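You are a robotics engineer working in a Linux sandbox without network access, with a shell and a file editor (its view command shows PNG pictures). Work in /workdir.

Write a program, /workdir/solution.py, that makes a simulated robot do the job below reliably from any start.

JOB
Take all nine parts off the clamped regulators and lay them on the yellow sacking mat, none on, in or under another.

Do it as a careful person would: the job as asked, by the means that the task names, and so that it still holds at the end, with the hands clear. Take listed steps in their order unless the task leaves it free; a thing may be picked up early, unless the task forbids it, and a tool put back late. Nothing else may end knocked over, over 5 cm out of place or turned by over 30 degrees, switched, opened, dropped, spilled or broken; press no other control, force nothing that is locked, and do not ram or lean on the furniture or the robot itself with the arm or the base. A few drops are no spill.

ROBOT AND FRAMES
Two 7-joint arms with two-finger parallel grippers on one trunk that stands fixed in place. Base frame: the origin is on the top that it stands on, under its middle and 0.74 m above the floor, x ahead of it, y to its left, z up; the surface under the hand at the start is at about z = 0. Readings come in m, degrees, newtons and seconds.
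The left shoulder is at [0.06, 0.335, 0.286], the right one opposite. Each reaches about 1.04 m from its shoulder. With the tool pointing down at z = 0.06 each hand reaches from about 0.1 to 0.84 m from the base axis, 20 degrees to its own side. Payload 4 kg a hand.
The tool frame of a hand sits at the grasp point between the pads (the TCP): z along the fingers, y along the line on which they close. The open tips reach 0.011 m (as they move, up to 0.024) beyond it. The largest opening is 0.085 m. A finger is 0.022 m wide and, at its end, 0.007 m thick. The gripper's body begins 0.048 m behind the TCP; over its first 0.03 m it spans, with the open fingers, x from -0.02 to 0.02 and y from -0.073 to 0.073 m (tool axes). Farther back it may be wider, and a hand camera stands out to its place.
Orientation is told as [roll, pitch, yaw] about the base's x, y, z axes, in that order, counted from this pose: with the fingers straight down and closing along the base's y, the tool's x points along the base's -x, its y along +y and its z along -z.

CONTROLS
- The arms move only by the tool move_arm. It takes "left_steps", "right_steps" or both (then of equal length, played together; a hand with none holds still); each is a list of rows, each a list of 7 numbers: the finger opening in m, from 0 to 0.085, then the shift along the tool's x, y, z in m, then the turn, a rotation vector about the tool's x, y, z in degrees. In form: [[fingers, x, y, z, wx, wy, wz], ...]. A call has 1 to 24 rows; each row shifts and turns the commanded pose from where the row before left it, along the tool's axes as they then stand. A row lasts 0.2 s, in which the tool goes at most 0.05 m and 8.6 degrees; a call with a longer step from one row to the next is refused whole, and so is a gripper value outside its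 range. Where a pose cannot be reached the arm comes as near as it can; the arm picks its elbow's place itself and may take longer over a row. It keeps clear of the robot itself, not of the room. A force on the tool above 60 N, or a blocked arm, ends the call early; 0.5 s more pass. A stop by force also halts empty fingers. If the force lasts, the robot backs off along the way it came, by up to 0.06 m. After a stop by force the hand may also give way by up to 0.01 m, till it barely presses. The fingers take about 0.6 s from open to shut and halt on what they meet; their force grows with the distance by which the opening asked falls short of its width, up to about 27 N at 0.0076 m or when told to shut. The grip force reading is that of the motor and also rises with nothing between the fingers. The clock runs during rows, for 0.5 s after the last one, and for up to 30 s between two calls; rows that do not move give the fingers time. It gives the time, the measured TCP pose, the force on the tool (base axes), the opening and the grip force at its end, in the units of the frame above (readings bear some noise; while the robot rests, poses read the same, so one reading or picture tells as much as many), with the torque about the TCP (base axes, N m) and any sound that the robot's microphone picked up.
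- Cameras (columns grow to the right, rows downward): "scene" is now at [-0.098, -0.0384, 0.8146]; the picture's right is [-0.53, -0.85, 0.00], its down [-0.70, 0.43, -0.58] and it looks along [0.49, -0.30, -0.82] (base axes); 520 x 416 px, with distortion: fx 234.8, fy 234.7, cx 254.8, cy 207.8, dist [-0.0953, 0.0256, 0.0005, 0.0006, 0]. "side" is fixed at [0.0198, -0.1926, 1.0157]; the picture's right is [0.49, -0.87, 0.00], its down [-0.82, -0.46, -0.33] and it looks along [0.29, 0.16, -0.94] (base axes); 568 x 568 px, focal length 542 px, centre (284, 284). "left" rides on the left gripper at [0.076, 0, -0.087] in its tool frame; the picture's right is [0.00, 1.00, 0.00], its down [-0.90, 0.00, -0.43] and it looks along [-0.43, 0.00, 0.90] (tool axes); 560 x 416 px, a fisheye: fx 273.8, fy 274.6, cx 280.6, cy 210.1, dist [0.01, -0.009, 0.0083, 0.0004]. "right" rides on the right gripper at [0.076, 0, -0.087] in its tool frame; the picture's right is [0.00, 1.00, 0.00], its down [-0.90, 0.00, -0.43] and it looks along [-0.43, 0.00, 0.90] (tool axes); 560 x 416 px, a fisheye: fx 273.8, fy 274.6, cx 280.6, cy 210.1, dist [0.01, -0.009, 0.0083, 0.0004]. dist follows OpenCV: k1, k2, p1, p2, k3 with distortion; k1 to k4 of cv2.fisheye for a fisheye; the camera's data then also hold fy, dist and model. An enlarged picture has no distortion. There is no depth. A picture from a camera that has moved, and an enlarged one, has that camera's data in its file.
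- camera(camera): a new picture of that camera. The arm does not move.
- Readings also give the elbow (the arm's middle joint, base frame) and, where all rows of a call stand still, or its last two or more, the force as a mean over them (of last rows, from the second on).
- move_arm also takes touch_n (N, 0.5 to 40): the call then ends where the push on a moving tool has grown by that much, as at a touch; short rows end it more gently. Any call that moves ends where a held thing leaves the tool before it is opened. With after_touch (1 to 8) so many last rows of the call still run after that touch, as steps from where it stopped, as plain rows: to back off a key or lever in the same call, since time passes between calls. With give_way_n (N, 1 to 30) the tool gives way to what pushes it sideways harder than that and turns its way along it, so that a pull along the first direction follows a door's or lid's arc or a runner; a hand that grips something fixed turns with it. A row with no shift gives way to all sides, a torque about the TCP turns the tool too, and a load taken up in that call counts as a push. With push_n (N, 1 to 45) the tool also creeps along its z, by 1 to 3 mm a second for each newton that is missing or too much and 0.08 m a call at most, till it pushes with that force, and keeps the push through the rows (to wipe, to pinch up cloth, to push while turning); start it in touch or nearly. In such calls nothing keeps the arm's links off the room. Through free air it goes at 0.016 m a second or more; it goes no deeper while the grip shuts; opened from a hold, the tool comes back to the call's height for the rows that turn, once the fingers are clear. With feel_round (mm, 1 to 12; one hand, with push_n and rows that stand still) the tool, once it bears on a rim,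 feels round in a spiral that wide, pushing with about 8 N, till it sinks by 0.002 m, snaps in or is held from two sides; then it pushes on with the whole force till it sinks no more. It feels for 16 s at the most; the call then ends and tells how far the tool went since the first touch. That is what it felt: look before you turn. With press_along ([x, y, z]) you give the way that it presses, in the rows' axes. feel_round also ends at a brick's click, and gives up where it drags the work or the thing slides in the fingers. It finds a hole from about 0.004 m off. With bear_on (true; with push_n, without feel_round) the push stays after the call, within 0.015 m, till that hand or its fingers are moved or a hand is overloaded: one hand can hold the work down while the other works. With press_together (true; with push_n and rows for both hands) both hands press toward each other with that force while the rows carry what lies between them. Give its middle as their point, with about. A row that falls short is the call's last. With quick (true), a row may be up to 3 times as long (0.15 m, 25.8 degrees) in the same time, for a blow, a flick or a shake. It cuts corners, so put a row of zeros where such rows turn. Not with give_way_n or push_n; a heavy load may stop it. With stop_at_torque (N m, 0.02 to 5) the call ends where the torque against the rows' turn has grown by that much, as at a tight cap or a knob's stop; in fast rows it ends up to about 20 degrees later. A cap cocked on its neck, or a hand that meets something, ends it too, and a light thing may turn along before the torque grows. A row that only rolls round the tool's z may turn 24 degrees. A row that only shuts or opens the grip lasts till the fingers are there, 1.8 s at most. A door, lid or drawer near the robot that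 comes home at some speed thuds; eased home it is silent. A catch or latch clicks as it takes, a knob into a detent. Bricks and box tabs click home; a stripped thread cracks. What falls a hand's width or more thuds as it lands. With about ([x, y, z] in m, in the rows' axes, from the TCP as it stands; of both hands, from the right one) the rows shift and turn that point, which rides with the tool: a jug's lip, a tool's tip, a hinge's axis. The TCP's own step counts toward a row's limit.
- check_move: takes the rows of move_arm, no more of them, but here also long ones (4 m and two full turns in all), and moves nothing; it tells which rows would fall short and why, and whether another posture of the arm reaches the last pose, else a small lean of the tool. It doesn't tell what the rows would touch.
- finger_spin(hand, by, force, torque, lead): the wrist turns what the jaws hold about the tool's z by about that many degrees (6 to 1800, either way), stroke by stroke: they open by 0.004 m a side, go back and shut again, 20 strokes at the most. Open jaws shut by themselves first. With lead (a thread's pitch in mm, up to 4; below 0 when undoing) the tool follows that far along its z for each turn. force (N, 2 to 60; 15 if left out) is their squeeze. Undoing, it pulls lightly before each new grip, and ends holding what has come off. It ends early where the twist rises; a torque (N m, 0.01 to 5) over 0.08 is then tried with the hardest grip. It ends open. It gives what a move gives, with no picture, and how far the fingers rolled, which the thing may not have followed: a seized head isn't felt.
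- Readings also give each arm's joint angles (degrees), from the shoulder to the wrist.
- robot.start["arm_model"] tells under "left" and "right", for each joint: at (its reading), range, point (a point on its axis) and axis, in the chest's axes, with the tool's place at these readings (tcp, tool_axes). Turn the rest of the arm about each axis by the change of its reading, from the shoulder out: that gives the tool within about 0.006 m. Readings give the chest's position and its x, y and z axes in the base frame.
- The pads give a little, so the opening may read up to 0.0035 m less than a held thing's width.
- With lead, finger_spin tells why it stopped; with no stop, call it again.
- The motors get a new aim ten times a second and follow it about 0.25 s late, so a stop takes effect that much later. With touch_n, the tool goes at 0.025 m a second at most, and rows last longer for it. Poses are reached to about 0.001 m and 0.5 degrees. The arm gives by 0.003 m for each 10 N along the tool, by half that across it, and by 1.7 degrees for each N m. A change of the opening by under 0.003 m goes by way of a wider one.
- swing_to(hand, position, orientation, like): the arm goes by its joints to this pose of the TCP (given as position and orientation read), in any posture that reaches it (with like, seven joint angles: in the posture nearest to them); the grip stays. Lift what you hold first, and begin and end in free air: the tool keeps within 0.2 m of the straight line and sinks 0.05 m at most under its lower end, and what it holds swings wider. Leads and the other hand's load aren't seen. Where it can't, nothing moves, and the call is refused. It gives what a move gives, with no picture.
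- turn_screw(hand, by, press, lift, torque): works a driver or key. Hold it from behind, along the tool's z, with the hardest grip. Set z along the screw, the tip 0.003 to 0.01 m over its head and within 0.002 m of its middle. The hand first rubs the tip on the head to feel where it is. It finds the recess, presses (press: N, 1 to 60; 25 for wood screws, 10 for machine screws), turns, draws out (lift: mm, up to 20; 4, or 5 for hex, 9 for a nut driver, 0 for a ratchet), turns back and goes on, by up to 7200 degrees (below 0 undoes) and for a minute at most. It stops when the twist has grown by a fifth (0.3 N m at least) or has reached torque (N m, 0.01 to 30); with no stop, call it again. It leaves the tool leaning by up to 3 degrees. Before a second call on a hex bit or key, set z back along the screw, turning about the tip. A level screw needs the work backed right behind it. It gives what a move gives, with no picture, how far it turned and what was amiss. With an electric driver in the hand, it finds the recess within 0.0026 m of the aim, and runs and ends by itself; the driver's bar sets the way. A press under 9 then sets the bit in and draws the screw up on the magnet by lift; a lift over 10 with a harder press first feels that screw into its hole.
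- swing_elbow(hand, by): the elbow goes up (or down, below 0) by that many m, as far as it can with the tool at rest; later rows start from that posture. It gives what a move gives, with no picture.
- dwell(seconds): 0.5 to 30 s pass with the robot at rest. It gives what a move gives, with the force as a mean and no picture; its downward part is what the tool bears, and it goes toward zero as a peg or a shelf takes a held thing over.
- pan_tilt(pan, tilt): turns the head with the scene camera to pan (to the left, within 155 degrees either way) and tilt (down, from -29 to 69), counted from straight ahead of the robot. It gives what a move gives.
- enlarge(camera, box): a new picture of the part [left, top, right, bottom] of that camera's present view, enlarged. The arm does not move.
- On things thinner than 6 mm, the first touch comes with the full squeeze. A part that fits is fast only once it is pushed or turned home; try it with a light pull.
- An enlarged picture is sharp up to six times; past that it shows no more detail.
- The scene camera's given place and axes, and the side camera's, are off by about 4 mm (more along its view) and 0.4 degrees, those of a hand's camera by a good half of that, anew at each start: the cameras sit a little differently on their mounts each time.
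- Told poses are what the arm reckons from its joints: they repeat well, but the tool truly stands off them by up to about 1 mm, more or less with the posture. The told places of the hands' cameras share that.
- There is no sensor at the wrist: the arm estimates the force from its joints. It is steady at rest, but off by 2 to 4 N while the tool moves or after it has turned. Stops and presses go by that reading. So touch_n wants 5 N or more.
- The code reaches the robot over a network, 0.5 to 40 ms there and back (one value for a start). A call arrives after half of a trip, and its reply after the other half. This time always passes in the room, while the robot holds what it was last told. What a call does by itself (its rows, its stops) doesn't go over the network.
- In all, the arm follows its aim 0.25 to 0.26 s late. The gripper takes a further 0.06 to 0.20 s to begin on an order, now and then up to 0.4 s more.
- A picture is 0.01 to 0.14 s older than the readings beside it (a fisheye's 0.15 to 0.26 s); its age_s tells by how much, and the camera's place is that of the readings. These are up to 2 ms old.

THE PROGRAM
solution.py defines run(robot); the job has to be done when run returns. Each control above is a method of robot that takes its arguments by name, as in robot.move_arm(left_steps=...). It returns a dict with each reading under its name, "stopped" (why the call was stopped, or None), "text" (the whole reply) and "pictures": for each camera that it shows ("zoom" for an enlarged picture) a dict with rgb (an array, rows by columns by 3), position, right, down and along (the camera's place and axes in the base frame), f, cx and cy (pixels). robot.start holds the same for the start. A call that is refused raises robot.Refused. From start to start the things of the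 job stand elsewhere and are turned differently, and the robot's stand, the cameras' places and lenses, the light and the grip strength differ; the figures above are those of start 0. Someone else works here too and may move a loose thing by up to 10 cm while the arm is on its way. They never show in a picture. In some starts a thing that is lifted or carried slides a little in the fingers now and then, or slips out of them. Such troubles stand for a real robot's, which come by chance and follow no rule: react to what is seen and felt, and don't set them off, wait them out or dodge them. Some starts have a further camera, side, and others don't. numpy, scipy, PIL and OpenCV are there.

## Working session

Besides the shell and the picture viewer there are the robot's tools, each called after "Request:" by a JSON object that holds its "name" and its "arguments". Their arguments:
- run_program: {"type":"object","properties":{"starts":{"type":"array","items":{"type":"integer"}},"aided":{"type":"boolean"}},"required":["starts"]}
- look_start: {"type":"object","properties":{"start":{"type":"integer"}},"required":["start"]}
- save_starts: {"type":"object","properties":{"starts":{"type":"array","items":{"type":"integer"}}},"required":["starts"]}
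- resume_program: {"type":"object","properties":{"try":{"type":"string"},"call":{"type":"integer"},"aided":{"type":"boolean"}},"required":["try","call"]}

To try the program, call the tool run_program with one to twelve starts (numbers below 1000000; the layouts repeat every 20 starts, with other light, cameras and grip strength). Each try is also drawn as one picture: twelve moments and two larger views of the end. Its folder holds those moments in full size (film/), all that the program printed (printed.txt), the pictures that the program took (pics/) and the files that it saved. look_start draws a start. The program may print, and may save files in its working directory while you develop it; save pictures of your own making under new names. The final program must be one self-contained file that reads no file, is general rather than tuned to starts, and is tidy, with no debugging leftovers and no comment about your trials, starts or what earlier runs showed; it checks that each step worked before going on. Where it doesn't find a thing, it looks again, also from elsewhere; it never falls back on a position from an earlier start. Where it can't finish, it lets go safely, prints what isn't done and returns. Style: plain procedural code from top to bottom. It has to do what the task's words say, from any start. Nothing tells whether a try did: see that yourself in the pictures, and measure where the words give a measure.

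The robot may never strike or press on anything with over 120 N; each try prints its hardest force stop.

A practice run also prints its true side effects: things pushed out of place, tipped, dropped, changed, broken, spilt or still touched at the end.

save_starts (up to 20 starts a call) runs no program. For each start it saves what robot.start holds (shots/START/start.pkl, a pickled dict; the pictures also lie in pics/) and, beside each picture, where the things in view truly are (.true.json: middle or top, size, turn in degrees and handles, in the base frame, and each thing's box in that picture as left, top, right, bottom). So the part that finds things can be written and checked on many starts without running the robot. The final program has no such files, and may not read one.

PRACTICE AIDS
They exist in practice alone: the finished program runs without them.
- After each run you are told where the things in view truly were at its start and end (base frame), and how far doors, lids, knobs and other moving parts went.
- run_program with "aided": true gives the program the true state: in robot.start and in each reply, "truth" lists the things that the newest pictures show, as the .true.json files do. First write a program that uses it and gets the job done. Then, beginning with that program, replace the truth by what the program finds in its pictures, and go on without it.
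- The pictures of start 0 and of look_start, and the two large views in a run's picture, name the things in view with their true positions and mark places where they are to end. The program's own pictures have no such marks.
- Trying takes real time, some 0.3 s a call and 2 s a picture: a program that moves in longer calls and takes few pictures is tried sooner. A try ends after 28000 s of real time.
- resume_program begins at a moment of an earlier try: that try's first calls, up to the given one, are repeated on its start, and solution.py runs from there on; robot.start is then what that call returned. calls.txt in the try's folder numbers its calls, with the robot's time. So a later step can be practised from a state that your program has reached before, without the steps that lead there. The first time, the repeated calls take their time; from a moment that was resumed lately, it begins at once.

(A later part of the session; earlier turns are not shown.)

```bash
cd /workdir; mkdir -p tmp; python3 -c "
import pickle,numpy as np,cv2
for part in range(2):
  ims=[]
  for i in range(part*10,part*10+10):
    s=pickle.load(open(f'shots/{i}/start.pkl','rb'))
    im=cv2.resize(s['pictures']['scene']['rgb'],(520,416))[:,:,::-1].copy()
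    cv2.putText(im,str(i),(5,25),0,1,(0,0,255),2)
    ims.append(im)
  ims+= [np.zeros_like(ims[0])]*2
  cv2.imwrite(f'tmp/scenes{part}.png',np.vstack([np.hstack(ims[r*4:r*4+4]) for r in range(3)]))
"
```

```text
(no output)
```

View /workdir/tmp/scenes0.png

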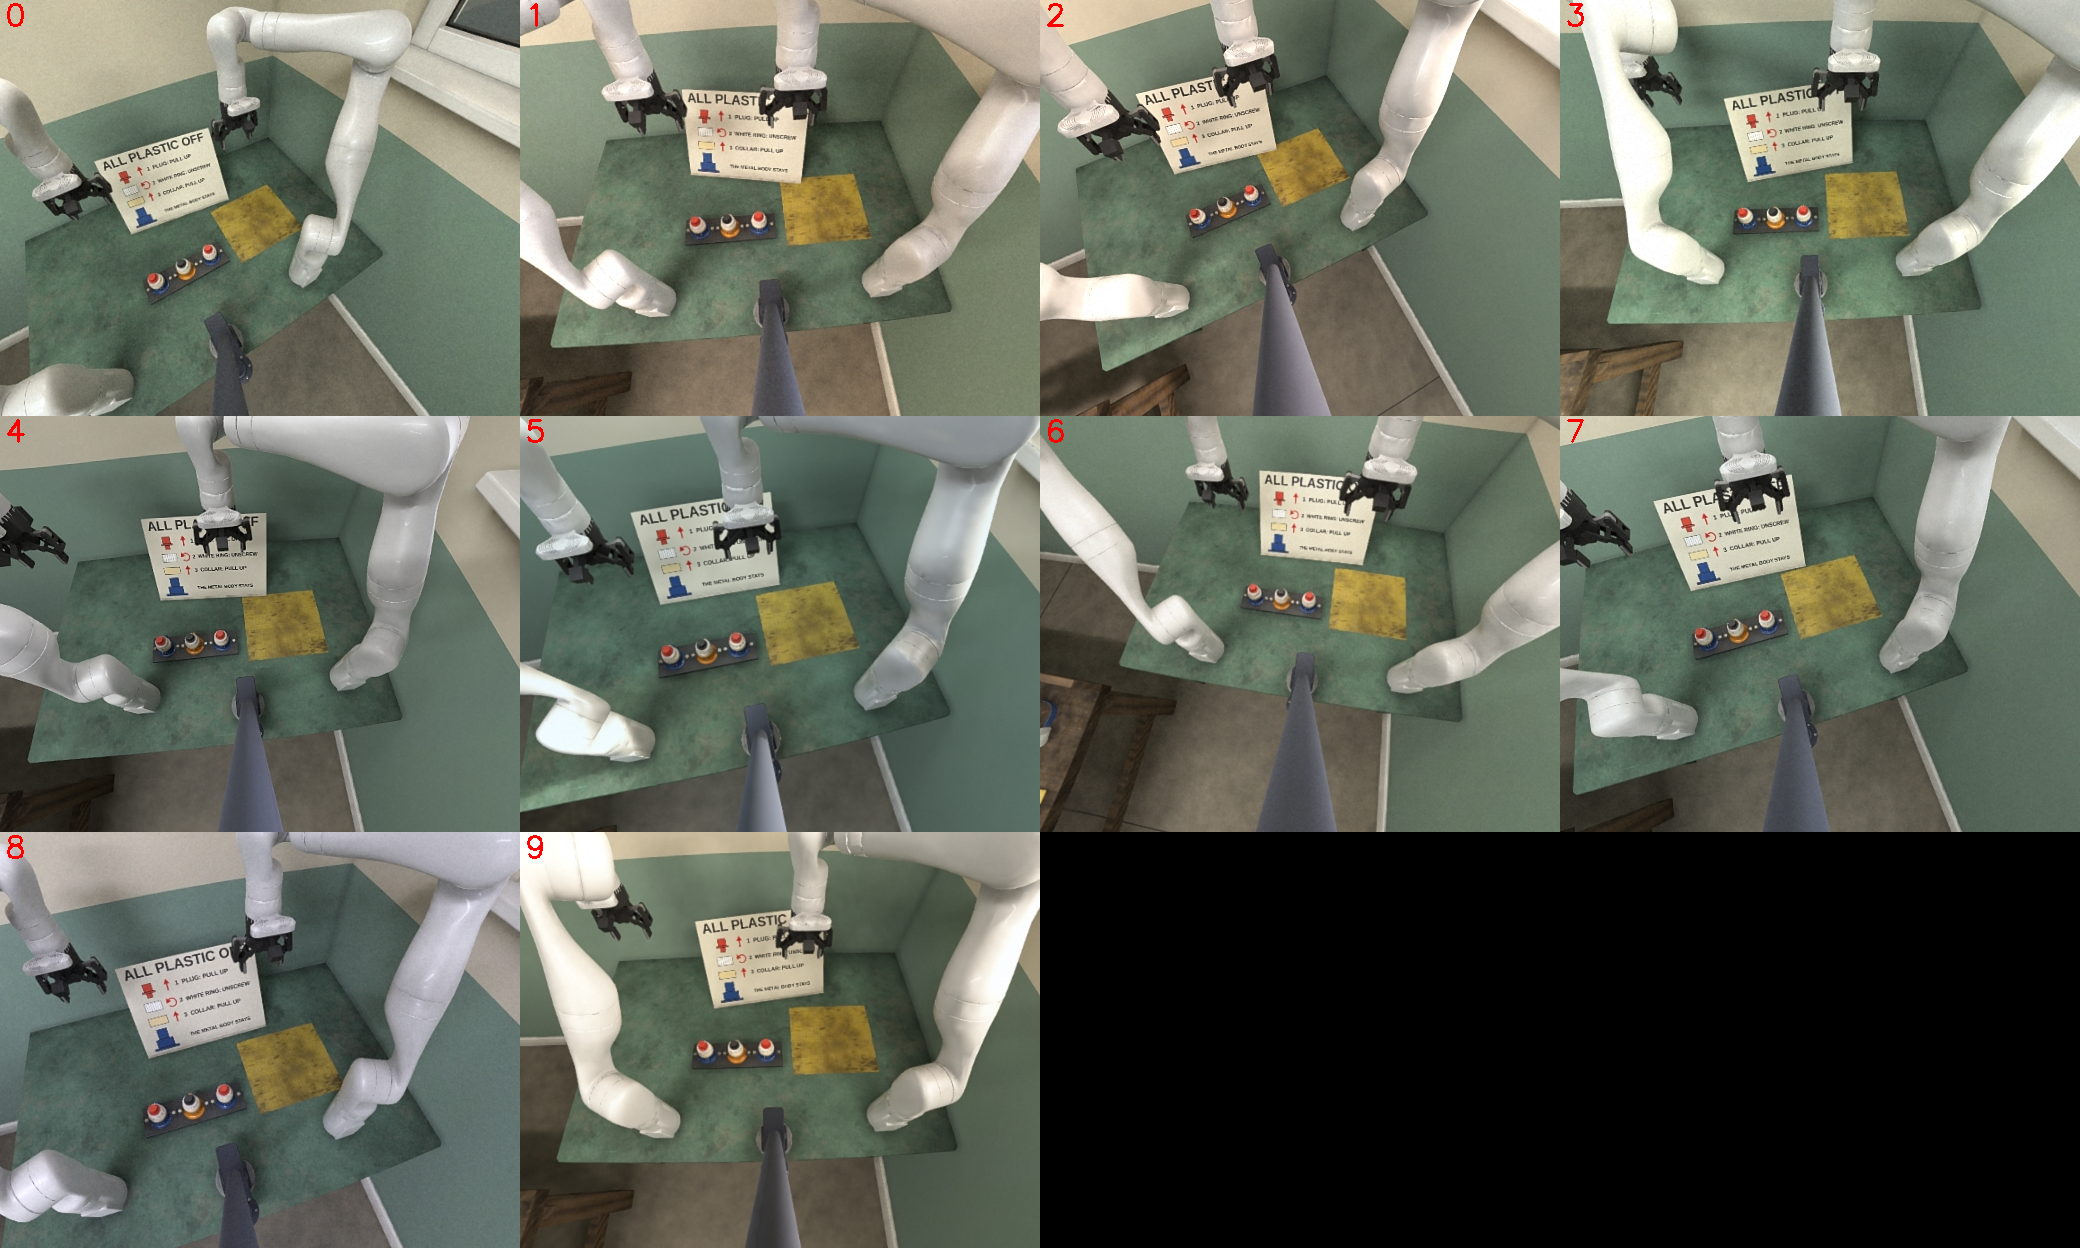

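View /workdir/tmp/scenes1.png

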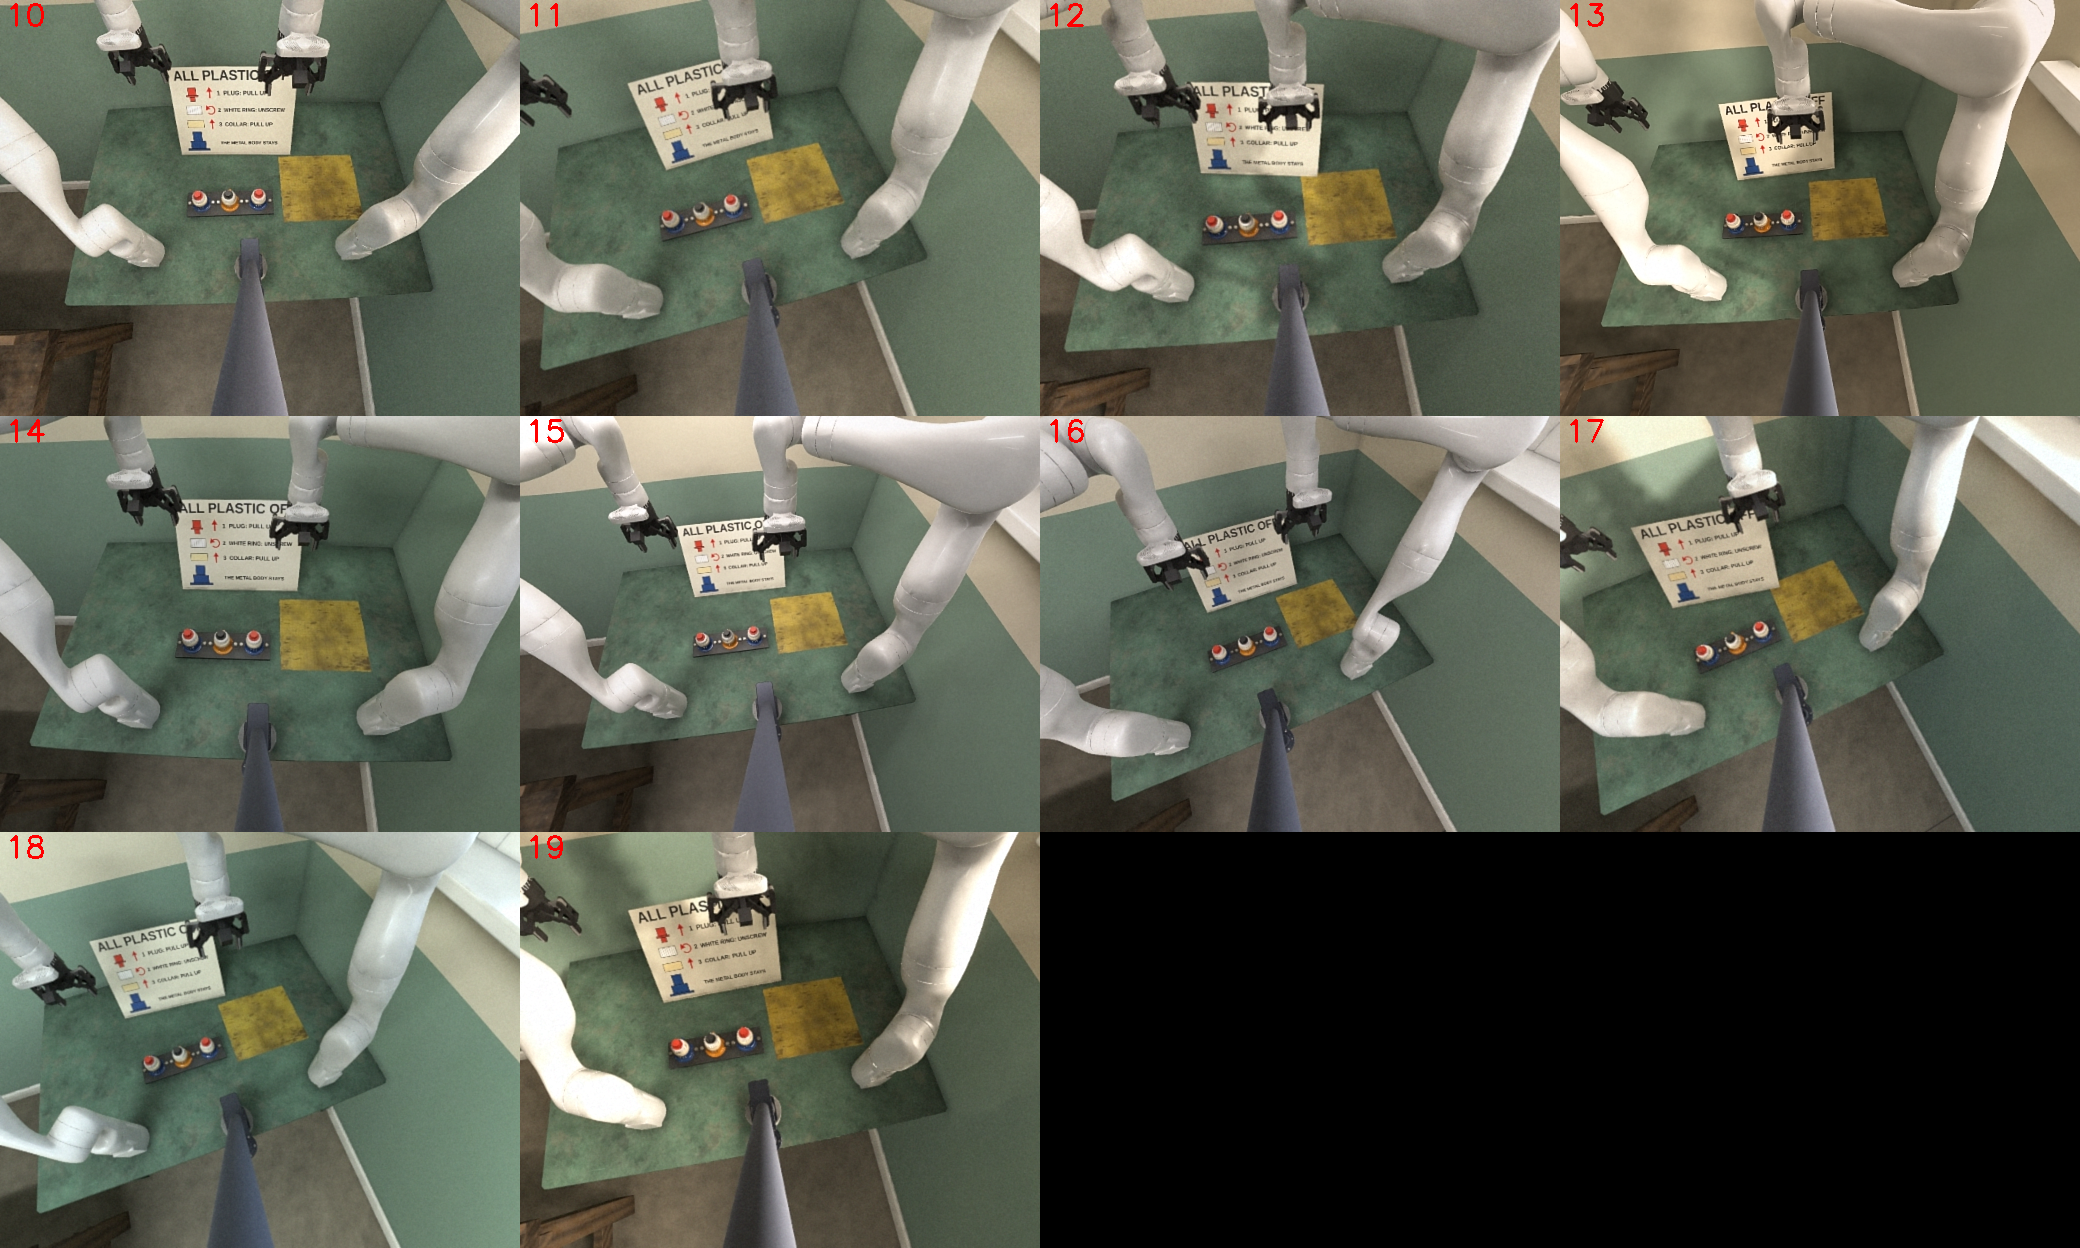

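```bash
cd /workdir; cat > lib.py <<'E'
import numpy as np, cv2, pickle
from scipy.spatial.transform import Rotation as Rot
DOWN = np.diag([-1.0, 1.0, -1.0])
def axes(o):
    return Rot.from_euler('xyz', o, degrees=True).as_matrix() @ DOWN
class S: pass
def note(r):
    S.last = r
    return r
def rows_to(hand, pos, ori, grip, step=0.045, turn=8.0, n_min=1):
    p = np.array(S.last[hand+'_position']); R = axes(S.last[hand+'_orientation'])
    R1 = axes(ori); d = np.array(pos)-p
    rv = Rot.from_matrix(R.T@R1).as_rotvec()
    n = int(max(n_min, np.ceil(np.linalg.norm(d)/step), np.ceil(np.degrees(np.linalg.norm(rv))/turn)))
    rows=[]
    for i in range(n):
        rows.append([grip, *(R.T@d/n), *np.degrees(rv/n)])
        R = R@Rot.from_rotvec(rv/n).as_matrix()
    return [[float(v) for v in r] for r in rows]
def show(tag, r, hand='right'):
    print(tag, 't', r['time'], 'p', r[hand+'_position'], 'o', r[hand+'_orientation'], 'F', r[hand+'_wrist_force'], 'M', r[hand+'_moment'], 'open', r[hand+'_opening'], r[hand+'_grasp_force'], 'J', r[hand+'_joint angles'], 'stopped', r['stopped'], list(r.get('pictures',{})))
def go(robot, hand, pos, ori, grip, step=0.045, tag='go', **kw):
    rows = rows_to(hand,pos,ori,grip,step)
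    for i in range(0,len(rows),24):
        r = note(robot.move_arm(**{hand+'_steps':rows[i:i+24]}, **kw))
    show(tag, r, hand)
    return r
E
cat > exp1.py <<'E'
def run(robot):
    note(robot.start)
    print([m for m in dir(robot)])
    print(robot.start.get('truth'))
    r=robot.enlarge(camera='side', box=[170,230,340,360]); print(r['text']); print(r.keys())
    r=go(robot,'left',[0.35,0.45,0.35],[0,0,0],0.085); print(r['text']); print(r.keys())
    r=go(robot,'right',[0.32,-0.083,0.25],[0,0,0],0.085)
    robot.camera(camera='right')
    r=go(robot,'right',[0.275,-0.083,0.14],[0,0,0],0.085)
    r=robot.camera(camera='right'); print(r['text']); print(r.keys())
    robot.enlarge(camera='right', box=[200,100,360,300])
    r=go(robot,'right',[0.25,-0.2,0.16],[0,0,0],0.085)
    r=go(robot,'right',[0.25,-0.2,0.16],[0,0,90],0.085)
    r=go(robot,'right',[0.275,-0.2,0.10],[30,0,90],0.085)
    robot.camera(camera='right')
E
cat lib.py exp1.py > solution.py
```

```text
(no output)
```

```bash
cd /workdir; sed -i 's/\[30,0,90\]/[0,-40,90]/; s/\[0.275,-0.2,0.10\]/[0.275,-0.15,0.07]/' exp1.py; cat >> exp1.py <<'E'
    robot.enlarge(camera='right', box=[180,100,380,300])
    r=go(robot,'right',[0.275,-0.2,0.2],[0,0,90],0.085)
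E
cat lib.py exp1.py > solution.py
```

```text
(no output)
```

Request:
{"name": "run_program", "arguments": {"starts": [0], "aided": true}}

```text
start 0: the program ran to its end; ended at 16 s after 13 calls; force stops 0; side effects: none; picture: runs/002_start0/film.png
truly, at the start (base frame, m): yellow sacking mat top [0.335, -0.31, 0.0], turned -90.0 degrees; cream neck collar middle [0.275, 0.113, 0.053], turned -90.0 degrees; cream neck collar middle [0.275, 0.015, 0.053], turned -90.0 degrees; cream neck collar middle [0.275, -0.083, 0.053], turned -90.0 degrees; white lock ring middle [0.275, 0.113, 0.069], turned -90.0 degrees; white lock ring middle [0.275, 0.015, 0.069], turned -90.0 degrees; white lock ring middle [0.275, -0.083, 0.069], turned -90.0 degrees; red dust plug middle [0.275, 0.113, 0.083], turned -90.0 degrees; black dust plug middle [0.275, 0.015, 0.083], turned -90.0 degrees; red dust plug middle [0.275, -0.083, 0.083], turned -90.0 degrees; clamped regulators middle [0.275, 0.015, 0.04], turned -90.0 degrees; stripping chart middle [0.603, -0.069, 0.132], turned -97.0 degrees
truly, at the end (base frame, m): yellow sacking mat top [0.335, -0.31, 0.0], turned -90.0 degrees; cream neck collar middle [0.275, 0.113, 0.053], turned -90.0 degrees; cream neck collar middle [0.275, 0.015, 0.053], turned -90.0 degrees; cream neck collar middle [0.275, -0.083, 0.053], turned -90.0 degrees; white lock ring middle [0.275, 0.113, 0.069], turned -90.0 degrees; white lock ring middle [0.275, 0.015, 0.069], turned -90.0 degrees; white lock ring middle [0.275, -0.083, 0.069], turned -90.0 degrees; red dust plug middle [0.275, 0.113, 0.083], turned -90.0 degrees; black dust plug middle [0.275, 0.015, 0.083], turned -90.0 degrees; red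 dust plug middle [0.275, -0.083, 0.083], turned -90.0 degrees; clamped regulators middle [0.275, 0.015, 0.04], turned -90.0 degrees; stripping chart middle [0.603, -0.069, 0.132], turned -97.0 degrees
moment: [0.13, -0.12, -0.12]
left_opening: 0.0851
left_grasp_force: 0.0
left_joint angles: [-93.5, 24.2, -98.5, 96.7, 23.7, 87.0, 173.1]
left_elbow: [0.0369, 0.4961, 0.6721]
right_position: [0.4496, -0.3057, 0.3243]
right_orientation: [0.0, -0.1, 0.0]
right_wrist_force: [-0.9, -0.3, -0.5]
right_moment: [0.15, -0.17, 0.04]
right_opening: 0.0851
right_grasp_force: 0.1
right_joint angles: [-47.2, 31.8, -82.8, 89.1, 31.6, 86.9, 143.8]
right_elbow: [0.199, -0.4961, 0.6469]
left joints allow a turn about the tool's z of: [40.0, -360.0]
chest position: [0.0, -0.0001, 0.2858]
chest axes: [[1.0, 0.0, 0.0], [0.0, 1.0, 0.0], [0.0, 0.0, 1.0]]
head pan, tilt: [-31.8, 54.8]
dict_keys(['stopped', 'text', 'time', 'left_position', 'left_orientation', 'left_wrist_force', 'left_moment', 'left_opening', 'left_grasp_force', 'left_joint angles', 'left_elbow', 'right_position', 'right_orientation', 'right_wrist_force', 'right_moment', 'right_opening', 'right_grasp_force', 'right_joint angles', 'right_elbow', "left joints allow a turn about the tool's z of", 'chest position', 'chest axes', 'head pan, tilt', 'truth', 'pictures'])
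go t 6.2 p [0.3207, -0.0836, 0.2497] o [0.0, -0.2, 0.0] F [1.8, 1.0, 0.6] M [-0.12, 0.16, -0.06] open 0.0851 0.1 J [-8.9, 26.4, -73.4, 104.5, 27.2, 69.6, 107.3] stopped None []
go t 7.3 p [0.2747, -0.0835, 0.1404] o [0.0, -0.1, 0.0] F [1.3, 0.6, -0.8] M [-0.1, 0.15, 0.0] open 0.0851 0.1 J [3.4, 31.1, -62.9, 121.1, 37.0, 50.0, 91.6] stopped None []
taken
dict_keys(['stopped', 'text', 'taken', 'truth', 'pictures'])
go t 9.3 p [0.2497, -0.1985, 0.16] o [0.0, 0.4, 0.1] F [-0.9, 0.3, 1.6] M [0.0, -0.2, -0.02] open 0.0851 0.2 J [-33.0, 21.2, -82.6, 133.8, 28.8, 47.4, 110.6] stopped None []
go t 12.2 p [0.2509, -0.2, 0.1599] o [-0.2, -0.1, 90.0] F [-1.6, 3.4, -1.4] M [-0.47, 0.05, -0.14] open 0.0851 0.1 J [-27.3, 50.2, -105.1, 134.2, 51.3, 72.3, 163.8] stopped None []
go t 14.0 p [0.2576, -0.1693, 0.1103] o [1.2, -21.3, 90.3] F [0.9, 3.2, -2.3] M [-0.2, 0.42, -0.12] open 0.0851 0.2 J [-39.8, 60.7, -97.4, 144.3, 70.5, 49.6, 166.1] stopped stopped in row 3 (right hand): the arm was blocked (forearm on something outside); the commanded pose is now the measured one []
go t 15.8 p [0.2577, -0.1735, 0.1391] o [1.9, -15.7, 91.2] F [0.6, 2.8, -1.9] M [-0.2, 0.38, -0.07] open 0.0851 0.0 J [-36.0, 61.5, -106.9, 138.9, 60.8, 63.2, 166.6] stopped stopped in row 3 (right hand): the arm was blocked (forearm on something outside); the commanded pose is now the measured one []
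```

View /workdir/runs/002_start0/film.png

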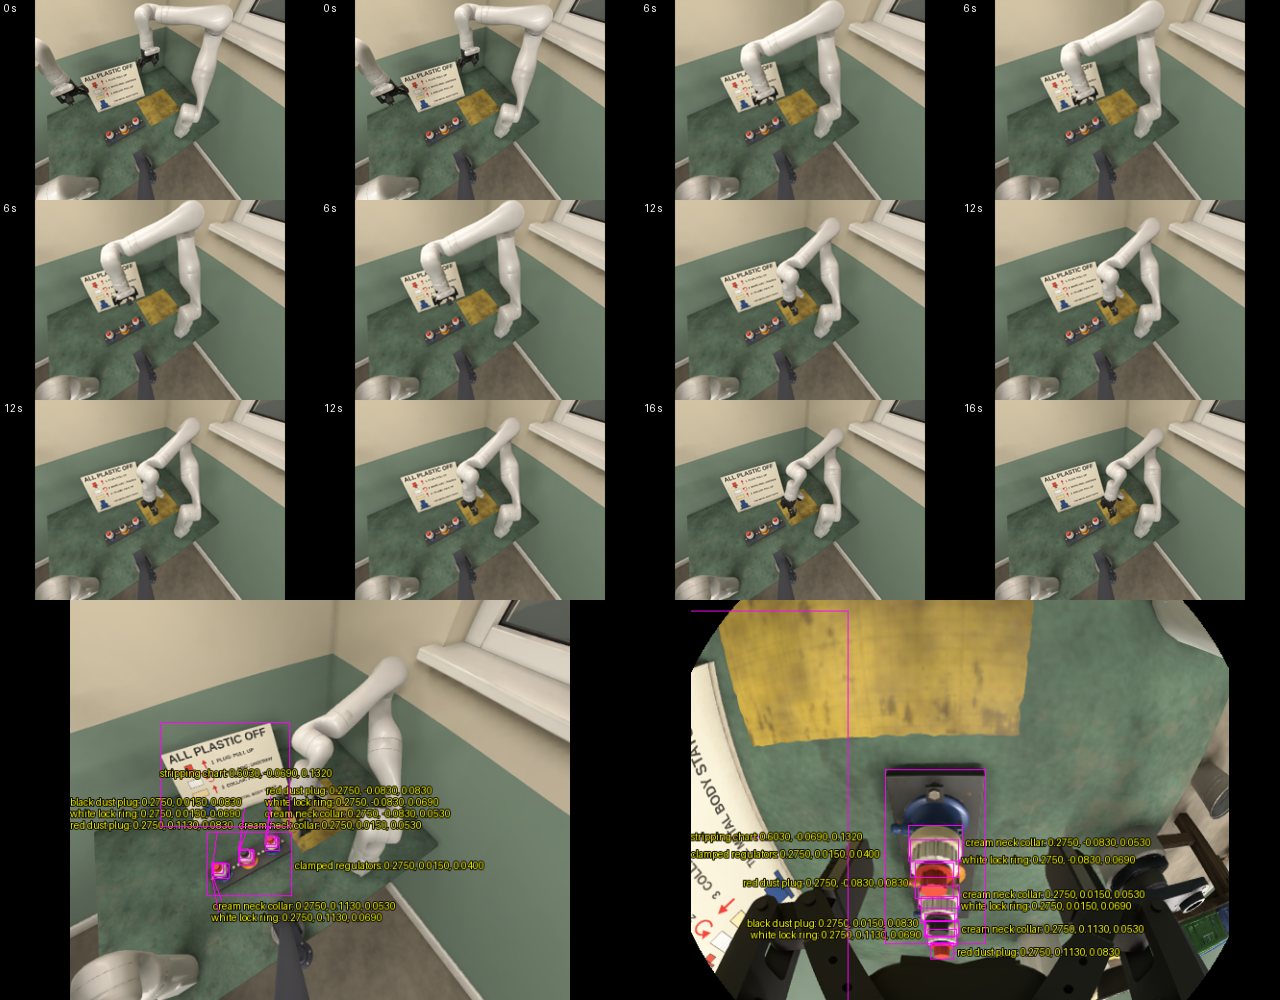

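```bash
cd /workdir; ls runs runs/002_start0 runs/002_start0/*/; cat runs/002_start0/calls.txt | cut -c1-300; cut -c1-600 runs/002_start0/printed.txt | head -40
```

```text
runs:
002_start0

runs/002_start0:
calls.txt
film
film.png
pics
printed.txt
solution.py

runs/002_start0/film/:
00_0s.png
01_0s.png
02_6s.png
03_6s.png
04_6s.png
05_6s.png
06_12s.png
07_12s.png
08_12s.png
09_12s.png
10_16s.png
11_16s.png

runs/002_start0/pics/:
000_left.json
000_left.png
000_right.json
000_right.png
000_scene.json
000_scene.png
000_side.json
000_side.png
001_zoom.json
001_zoom.png
005_right.json
005_right.png
007_right.json
007_right.png
008_zoom.json
008_zoom.png
013_right.json
013_right.png
014_zoom.json
014_zoom.png
1 0.1 s enlarge
2 3.7 s move_arm
3 6.2 s move_arm
4 6.2 s camera
5 7.3 s move_arm
6 7.3 s camera
7 7.3 s enlarge
8 9.3 s move_arm
9 12.2 s move_arm
10 14.0 s move_arm
11 14.0 s camera
12 14.0 s enlarge
13 15.8 s move_arm
['Refused', '__class__', '__delattr__', '__dict__', '__dir__', '__doc__', '__eq__', '__firstlineno__', '__format__', '__ge__', '__getattr__', '__getattribute__', '__getstate__', '__gt__', '__hash__', '__init__', '__init_subclass__', '__le__', '__lt__', '__module__', '__ne__', '__new__', '__reduce__', '__reduce_ex__', '__repr__', '__setattr__', '__sizeof__', '__static_attributes__', '__str__', '__subclasshook__', '__weakref__', '_answer', '_n', 'start']
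[{'name': 'yellow sacking mat', 'top': [0.335, -0.31, 0.0], 'size': [0.276, 0.256], 'yaw': -90.0}, {'name': 'cream neck collar', 'centre': [0.275, 0.113, 0.053], 'size': [0.048, 0.048, 0.014], 'yaw': -90.0, 'tilt': 0, 'foot_top_z': [0.046, 0.06]}, {'name': 'cream neck collar', 'centre': [0.275, 0.015, 0.053], 'size': [0.048, 0.048, 0.014], 'yaw': -90.0, 'tilt': 0, 'foot_top_z': [0.046, 0.06]}, {'name': 'cream neck collar', 'centre': [0.275, -0.083, 0.053], 'size': [0.048, 0.048, 0.014], 'yaw': -90.0, 'tilt': 0, 'foot_top_z': [0.046, 0.06]}, {'name': 'white lock ring', 'centre': [0.275, 0.113, 
3.34 times; it has an f, cx and cy of its own
dict_keys(['stopped', 'text', '3.34 times; it has an f, cx and cy of its own', 'truth', 'pictures'])
go t 3.7 p [0.3494, 0.4502, 0.3503] o [-0.3, -0.2, 0.0] F [0.6, -0.5, -1.0] M [0.13, -0.12, -0.12] open 0.0851 0.0 J [-93.5, 24.2, -98.5, 96.7, 23.7, 87.0, 173.1] stopped None []
time: 3.7
left_position: [0.3494, 0.4502, 0.3503]
left_orientation: [-0.3, -0.2, 0.0]
left_wrist_force: [0.6, -0.5, -1.0]
left_moment: [0.13, -0.12, -0.12]
left_opening: 0.0851
left_grasp_force: 0.0
left_joint angles: [-93.5, 24.2, -98.5, 96.7, 23.7, 87.0, 173.1]
left_elbow: [0.0369, 0.4961, 0.6721]
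right_position: [0.4496, -0.3057, 0.3243]
right_orientation: [0.0, -0.1, 0.0]
right_wrist_force: [-0.9, -0.3, -0.5]
right_moment: [0.15, -0.17, 0.04]
right_opening: 0.0851
right_grasp_force: 0.1
right_joint angles: [-47.2, 31.8, -82.8, 89.1, 31.6, 86.9, 143.8]
right_elbow: [0.199, -0.4961, 0.6469]
left joints allow a turn about the tool's z of: [40.0, -360.0]
chest position: [0.0, -0.0001, 0.2858]
chest axes: [[1.0, 0.0, 0.0], [0.0, 1.0, 0.0], [0.0, 0.0, 1.0]]
head pan, tilt: [-31.8, 54.8]
dict_keys(['stopped', 'text', 'time', 'left_position', 'left_orientation', 'left_wrist_force', 'left_moment', 'left_opening', 'left_grasp_force', 'left_joint angles', 'left_elbow', 'right_position', 'right_orientation', 'right_wrist_force', 'right_moment', 'right_opening', 'right_grasp_force', 'right_joint angles', 'right_elbow', "left joints allow a turn about the tool's z of", 'chest position', 'chest axes', 'head pan, tilt', 'truth', 'pictures'])
go t 6.2 p [0.3207, -0.0836, 0.2497] o [0.0, -0.2, 0.0] F [1.8, 1.0, 0.6] M [-0.12, 0.16, -0.06] open 0.0851 0.1 J [-8.9, 26.4, -73.4, 104.5, 27.2, 69.6, 107.3] stopped None []
go t 7.3 p [0.2747, -0.0835, 0.1404] o [0.0, -0.1, 0.0] F [1.3, 0.6, -0.8] M [-0.1, 0.15, 0.0] open 0.0851 0.1 J [3.4, 31.1, -62.9, 121.1, 37.0, 50.0, 91.6] stopped None []
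taken
dict_keys(['stopped', 'text', 'taken', 'truth', 'pictures'])
go t 9.3 p [0.2497, -0.1985, 0.16] o [0.0, 0.4, 0.1] F [-0.9, 0.3, 1.6] M [0.0, -0.2, -0.02] open 0.0851 0.2 J [-33.0, 21.2, -82.6, 133.8, 28.8, 47.4, 110.6] stopped None []
go t 12.2 p [0.2509, -0.2, 0.1599] o [-0.2, -0.1, 90.0] F [-1.6, 3.4, -1.4] M [-0.47, 0.05, -0.14] open 0.0851 0.1 J [-27.3, 50.2, -105.1, 134.2, 51.3, 72.3, 163.8] stopped None []
go t 14.0 p [0.2576, -0.1693, 0.1103] o [1.2, -21.3, 90.3] F [0.9, 3.2, -2.3] M [-0.2, 0.42, -0.12] open 0.0851 0.2 J [-39.8, 60.7, -97.4, 144.3, 70.5, 49.6, 166.1] stopped stopped in row 3 (right hand): the arm was blocked (forearm on something outside); the commanded pose is now the measured one []
go t 15.8 p [0.2577, -0.1735, 0.1391] o [1.9, -15.7, 91.2] F [0.6, 2.8, -1.9] M [-0.2, 0.38, -0.07] open 0.0851 0.0 J [-36.0, 61.5, -106.9, 138.9, 60.8, 63.2, 166.6] stopped stopped in row 3 (right hand): the arm was blocked (forearm on something outside); the commanded pose is now the measured one []
```

```bash
cd /workdir; cat > mont.py <<'E'
import sys,cv2,numpy as np
out=sys.argv[1]; cols=int(sys.argv[2]); W=int(sys.argv[3]); fs=sys.argv[4:]
ims=[]
for f in fs:
    im=cv2.imread(f); h,w=im.shape[:2]; im=cv2.resize(im,(W,int(h*W/w)),interpolation=cv2.INTER_AREA if w>W else cv2.INTER_CUBIC)
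    cv2.putText(im,f.split('/')[-1][:-4],(3,14),0,0.5,(255,0,255),1); ims.append(im)
H=max(i.shape[0] for i in ims)
ims=[cv2.copyMakeBorder(i,0,H-i.shape[0],0,0,0) for i in ims]
while len(ims)%cols: ims.append(np.zeros_like(ims[0]))
cv2.imwrite(out,np.vstack([np.hstack(ims[i:i+cols]) for i in range(0,len(ims),cols)]))
E
P=runs/002_start0/pics; python3 mont.py tmp/m.png 3 640 $P/001_zoom.png $P/005_right.png $P/007_right.png $P/008_zoom.png $P/013_right.png $P/014_zoom.png; cat $P/008_zoom.json; file $P/008_zoom.png
```

```text
{"position": [0.1997, -0.0828, 0.2277], "right": [-0.0013, 1.0, -0.0017], "down": [0.9017, 0.0019, 0.4324], "along": [0.4324, -0.001, -0.9017], "f": 712.6, "cx": 281.5, "cy": 310.8, "age_s": 0.24}bash: file: command not found
```

View /workdir/tmp/m.png

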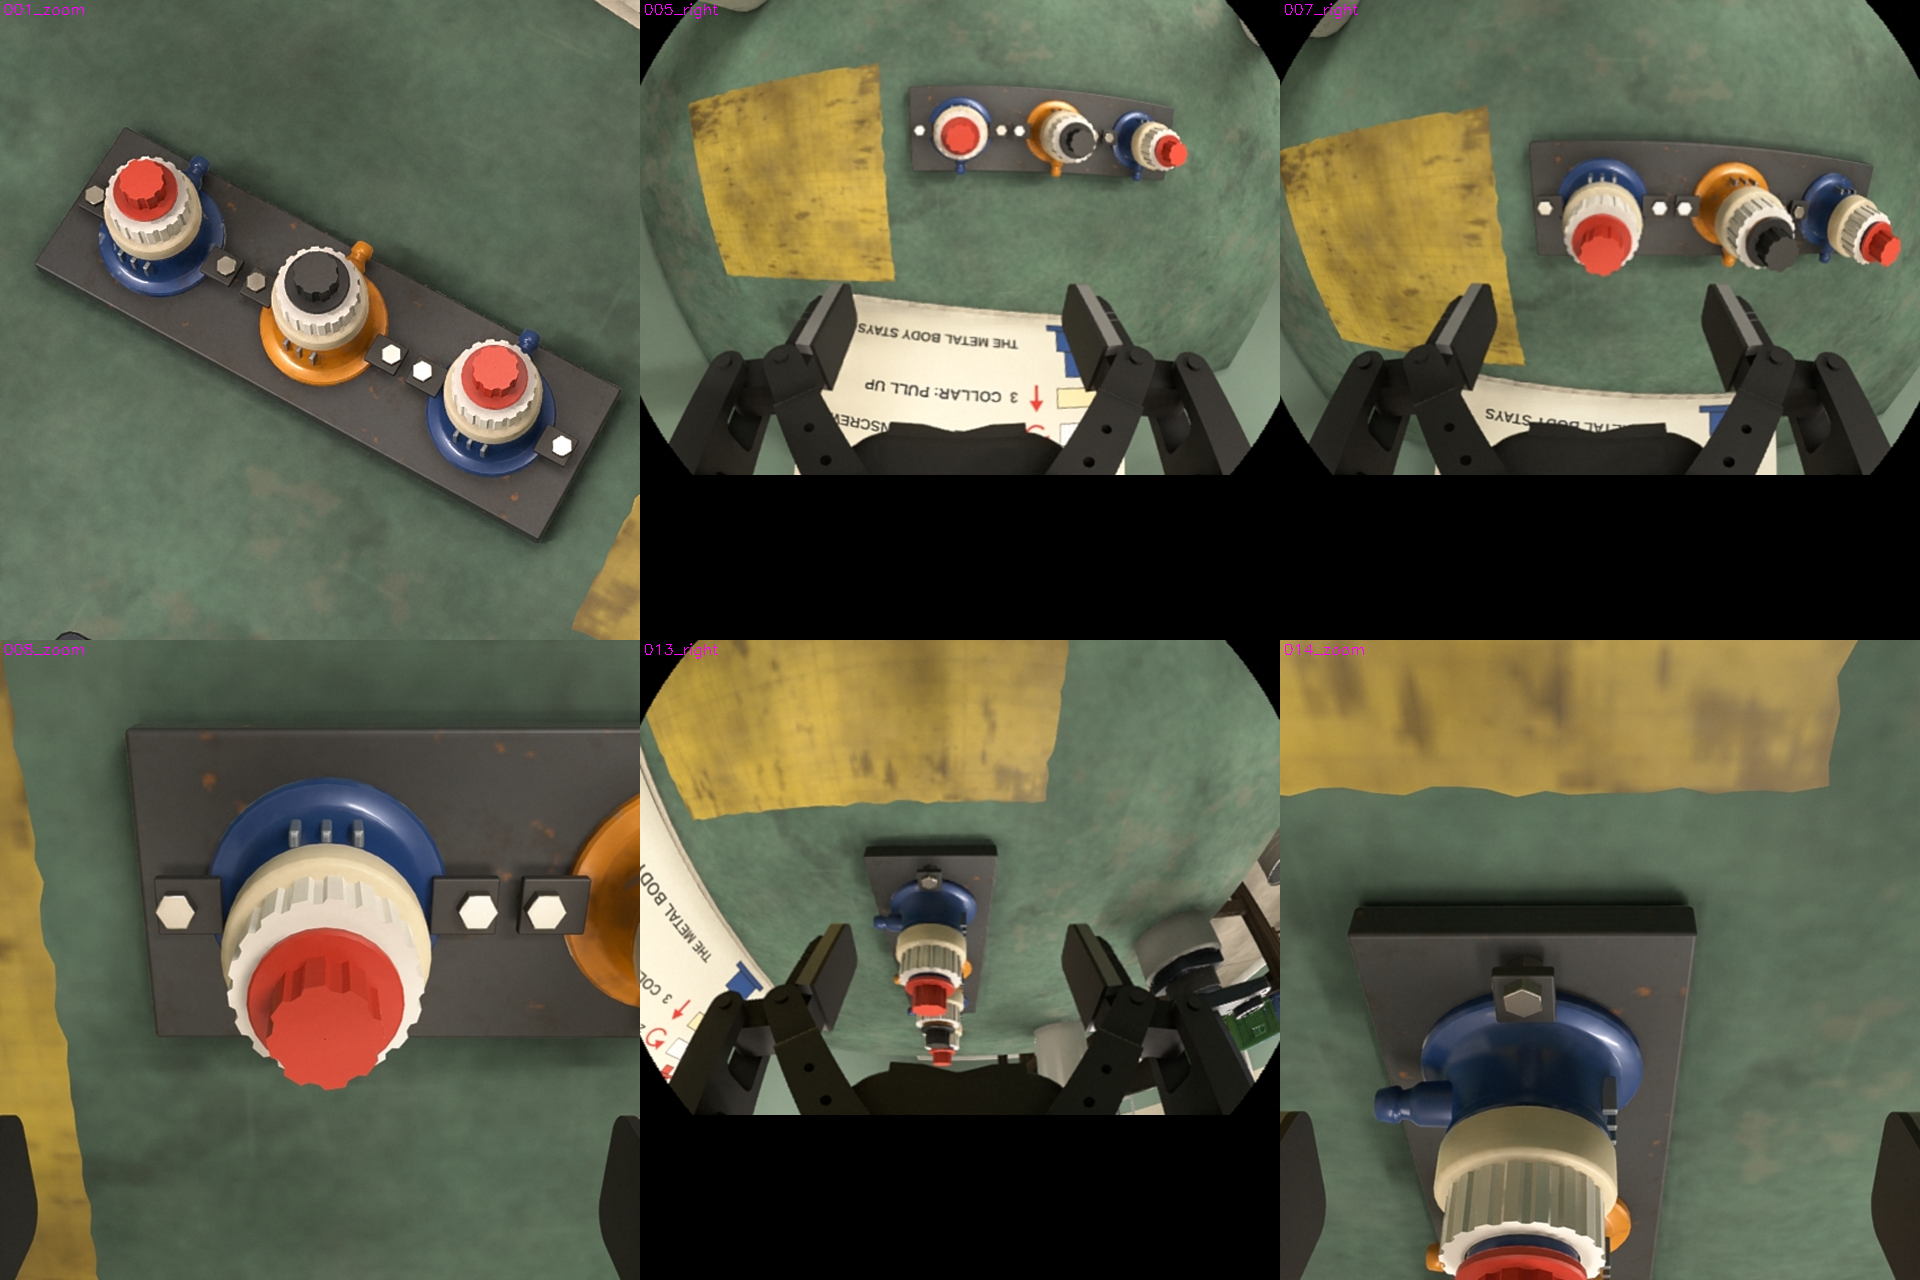

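```bash
cd /workdir; cat > fk.py <<'E'
import numpy as np,pickle
from scipy.spatial.transform import Rotation as Rot
def fk(model,q):
    T=np.eye(4); pts=[]
    for a,p,ax,qq in zip(model['at'],model['point'],model['axis'],q):
        p=np.array(p); pts.append(T[:3,:3]@p+T[:3,3])
        R=Rot.from_rotvec(np.radians(qq-a)*np.array(ax)/np.linalg.norm(ax)).as_matrix()
        M=np.eye(4); M[:3,:3]=R; M[:3,3]=p-R@p; T=T@M
    pts.append(T[:3,:3]@model['tcp']+T[:3,3])
    return np.array(pts)+[0,0,0.2858], T[:3,:3]@np.array(model['tool_axes']).T
if __name__=='__main__':
    m=pickle.load(open('shots/0/start.pkl','rb'))['arm_model']['right']
    for q in ([-8.9, 26.4, -73.4, 104.5, 27.2, 69.6, 107.3],[3.4, 31.1, -62.9, 121.1, 37.0, 50.0, 91.6],[-33.0, 21.2, -82.6, 133.8, 28.8, 47.4, 110.6],[-27.3, 50.2, -105.1, 134.2, 51.3, 72.3, 163.8],[-39.8, 60.7, -97.4, 144.3, 70.5, 49.6, 166.1],[-36.0, 61.5, -106.9, 138.9, 60.8, 63.2, 166.6]):
        p,R=fk(m,q); print(p[3].round(3),p[-1].round(3))
E
python3 fk.py
cat > lib2.py <<'E'
def show(tag, r, hand='right'):
    print(tag, 't', r['time'], 'p', r[hand+'_position'], 'o', r[hand+'_orientation'], 'F', r[hand+'_wrist_force'], 'M', r[hand+'_moment'], 'open', r[hand+'_opening'], r[hand+'_grasp_force'], 'J', r[hand+'_joint angles'], 'E', r[hand+'_elbow'], 'stopped', r['stopped'])
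    extra=[l for l in r['text'].split('\n') if not l.startswith(('time','left','right_','chest','head'))]
    if extra: print('     ',extra)
def truth(r,near=None):
    for t in r.get('truth',[]):
        if 'centre' in t and ('plug' in t['name'] or 'ring' in t['name'] or 'collar' in t['name']) and (near is None or abs(t['centre'][1]-near)<0.04): print('      T',t['name'],t['centre'],t['yaw'],t['tilt'],t['foot_top_z'])
def mv(robot,rows,tag='mv',**kw):
    r=note(robot.move_arm(right_steps=rows,**kw)); show(tag,r); return r
E
cat > exp2.py <<'E'
def run(robot):
    note(robot.start)
    X,Y=0.275,-0.083
    go(robot,'left',[0.35,0.45,0.35],[0,0,0],0.085)
    go(robot,'right',[X,Y,0.25],[0,0,0],0.04)
    go(robot,'right',[X,Y,0.13],[0,0,0],0.04)
    go(robot,'right',[X,Y,0.109],[0,0,0],0.04,step=0.01)
    go(robot,'right',[X,Y,0.109],[0,0,0],0.04,step=0.01)
    mv(robot,[[0,0,0,0,0,0,0]],'shut')
    robot.camera(camera='right')
    for i in range(10):
        r=mv(robot,[[0,0,0,-0.002,0,0,0],[0]*7,[0]*7],'pull')
    truth(robot.camera(camera='right'),Y)
    go(robot,'right',[X,Y,0.15],[0,0,0],0.0)
    robot.camera(camera='right')
    go(robot,'right',[0.25,-0.39,0.15],[0,0,0],0.0)
    go(robot,'right',[0.25,-0.39,0.055],[0,0,0],0.0)
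    mv(robot,[[0,0,0,0.002,0,0,0]]*10,'touch',touch_n=6)
    mv(robot,[[0.04,0,0,0,0,0,0]],'open')
    go(robot,'right',[0.25,-0.39,0.15],[0,0,0],0.04)
    truth(robot.camera(camera='right'),-0.39)
    go(robot,'right',[X,Y,0.15],[0,0,0],0.06)
    robot.enlarge(camera='right', box=[200,100,360,300])
    go(robot,'right',[X,Y,0.086],[0,0,0],0.06,step=0.02)
    go(robot,'right',[X,Y,0.086],[0,0,0],0.06,step=0.02)
    mv(robot,[[0,0,0,0,0,0,0]],'shut')
    for i in range(8):
        r=note(robot.finger_spin(hand='right',by=-180,force=20,lead=-2)); show('spin',r)
        truth(robot.camera(camera='right'),Y)
        if r['right_grasp_force']>5: break
E
cat lib.py lib2.py exp2.py > solution.py
```

```text
[ 0.238 -0.368  0.665] [ 0.321 -0.084  0.249]
[ 0.273 -0.326  0.649] [ 0.274 -0.084  0.14 ]
[ 0.177 -0.419  0.68 ] [ 0.249 -0.198  0.16 ]
[ 0.338 -0.488  0.56 ] [ 0.251 -0.2    0.16 ]
[ 0.331 -0.573  0.497] [ 0.257 -0.169  0.11 ]
[ 0.349 -0.557  0.492] [ 0.258 -0.174  0.139]
```

Request:
{"name": "run_program", "arguments": {"starts": [0], "aided": true}}

```text
start 0: the program ran to its end; ended at 131 s after 39 calls; force stops 0; side effects: strip ring2 is still touched; picture: runs/003_start0/film.png
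truly, at the start (base frame, m): yellow sacking mat top [0.335, -0.31, 0.0], turned -90.0 degrees; cream neck collar middle [0.275, 0.113, 0.053], turned -90.0 degrees; cream neck collar middle [0.275, 0.015, 0.053], turned -90.0 degrees; cream neck collar middle [0.275, -0.083, 0.053], turned -90.0 degrees; white lock ring middle [0.275, 0.113, 0.069], turned -90.0 degrees; white lock ring middle [0.275, 0.015, 0.069], turned -90.0 degrees; white lock ring middle [0.275, -0.083, 0.069], turned -90.0 degrees; red dust plug middle [0.275, 0.113, 0.083], turned -90.0 degrees; black dust plug middle [0.275, 0.015, 0.083], turned -90.0 degrees; red dust plug middle [0.275, -0.083, 0.083], turned -90.0 degrees; clamped regulators middle [0.275, 0.015, 0.04], turned -90.0 degrees; stripping chart middle [0.603, -0.069, 0.132], turned -97.0 degrees
truly, at the end (base frame, m): yellow sacking mat top [0.335, -0.31, 0.0], turned -90.0 degrees; cream neck collar middle [0.275, 0.113, 0.053], turned -90.0 degrees; cream neck collar middle [0.275, 0.015, 0.053], turned -90.0 degrees; cream neck collar middle [0.275, -0.083, 0.053], turned -90.0 degrees; white lock ring middle [0.275, 0.113, 0.069], turned -90.0 degrees; white lock ring middle [0.275, 0.015, 0.069], turned -90.0 degrees; white lock ring middle [0.275, -0.083, 0.079], turned -89.0 degrees; red dust plug middle [0.275, 0.113, 0.083], turned -90.0 degrees; black dust plug middle [0.275, 0.015, 0.083], turned -90.0 degrees; red dust plug middle [0.232, -0.432, 0.015], turned 47.0 degrees; clamped regulators middle [0.275, 0.015, 0.04], turned -90.0 degrees; stripping chart middle [0.603, -0.069, 0.132], turned -97.0 degrees
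.2, 79.8] E [0.3159, -0.3011, 0.6179] stopped None
      ["right joints allow a turn about the tool's z of: [360.0, -120.0]", 'hardest press of base, trunk or arm so far: 63 N', 'stops so far: 4']
shut t 36.3 p [0.275, -0.0827, 0.0866] o [-0.1, 0.0, -0.2] F [-0.6, -0.6, 1.8] M [-0.01, -0.06, -0.11] open 0.0409 26.5 J [8.2, 38.7, -58.3, 124.8, 49.5, 44.4, 80.0] E [0.3171, -0.3011, 0.6181] stopped None
      ["right joints allow a turn about the tool's z of: [360.0, -120.0]", 'hardest press of base, trunk or arm so far: 63 N', 'stops so far: 4']
spin t 68.0 p [0.2743, -0.0827, 0.0875] o [-0.1, -0.3, -0.6] F [-1.6, -1.5, 1.4] M [0.16, -0.26, -0.01] open 0.0607 0.0 J [9.6, 37.2, -56.1, 124.9, 47.8, 43.1, 81.2] E [0.3079, -0.2962, 0.624] stopped None
      ['hardest press of base, trunk or arm so far: 63 N', 'stops so far: 4', 'fingers rolled: -180.0', 'strokes: 4']
      T cream neck collar [0.275, -0.083, 0.053] -90.0 0 [0.046, 0.06]
      T white lock ring [0.275, -0.083, 0.07] 91.0 0 [0.062, 0.078]
spin t 89.7 p [0.2743, -0.0827, 0.0891] o [-0.1, -0.3, -0.8] F [-2.3, -0.9, 0.8] M [0.05, -0.29, -0.05] open 0.0607 0.1 J [10.2, 36.2, -54.9, 124.9, 46.4, 42.4, 82.4] E [0.302, -0.295, 0.6281] stopped None
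      ['hardest press of base, trunk or arm so far: 63 N', 'stops so far: 4', 'fingers rolled: -180.0', 'strokes: 3']
      T cream neck collar [0.275, -0.083, 0.053] -90.0 0 [0.046, 0.06]
      T white lock ring [0.275, -0.083, 0.071] -89.0 0 [0.063, 0.079]
spin t 111.3 p [0.2747, -0.0827, 0.0905] o [0.1, -0.3, -0.7] F [-1.4, -1.6, 0.1] M [0.17, -0.21, 0.01] open 0.0607 0.1 J [10.2, 35.5, -54.2, 124.9, 45.3, 41.8, 83.7] E [0.298, -0.295, 0.6309] stopped None
      ['hardest press of base, trunk or arm so far: 63 N', 'stops so far: 4', 'fingers rolled: -180.0', 'strokes: 3']
      T cream neck collar [0.275, -0.083, 0.053] -90.0 0 [0.046, 0.06]
      T white lock ring [0.275, -0.083, 0.072] 91.0 0 [0.064, 0.08]
spin t 130.8 p [0.2746, -0.0829, 0.0978] o [0.4, -0.6, -0.7] F [-1.4, -1.3, 1.0] M [0.19, -0.19, 0.01] open 0.0409 26.5 J [9.8, 34.1, -54.5, 124.9, 43.7, 41.9, 85.1] E [0.29, -0.2989, 0.637] stopped it has come off its thread and is still held
      ['hardest press of base, trunk or arm so far: 63 N', 'stops so far: 4', 'fingers rolled: -180.0', 'strokes: 3', 'stopped: it has come off its thread and is still held']
      T cream neck collar [0.275, -0.083, 0.053] -90.0 0 [0.046, 0.06]
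      T white lock ring [0.275, -0.083, 0.079] -89.0 0 [0.071, 0.087]
```

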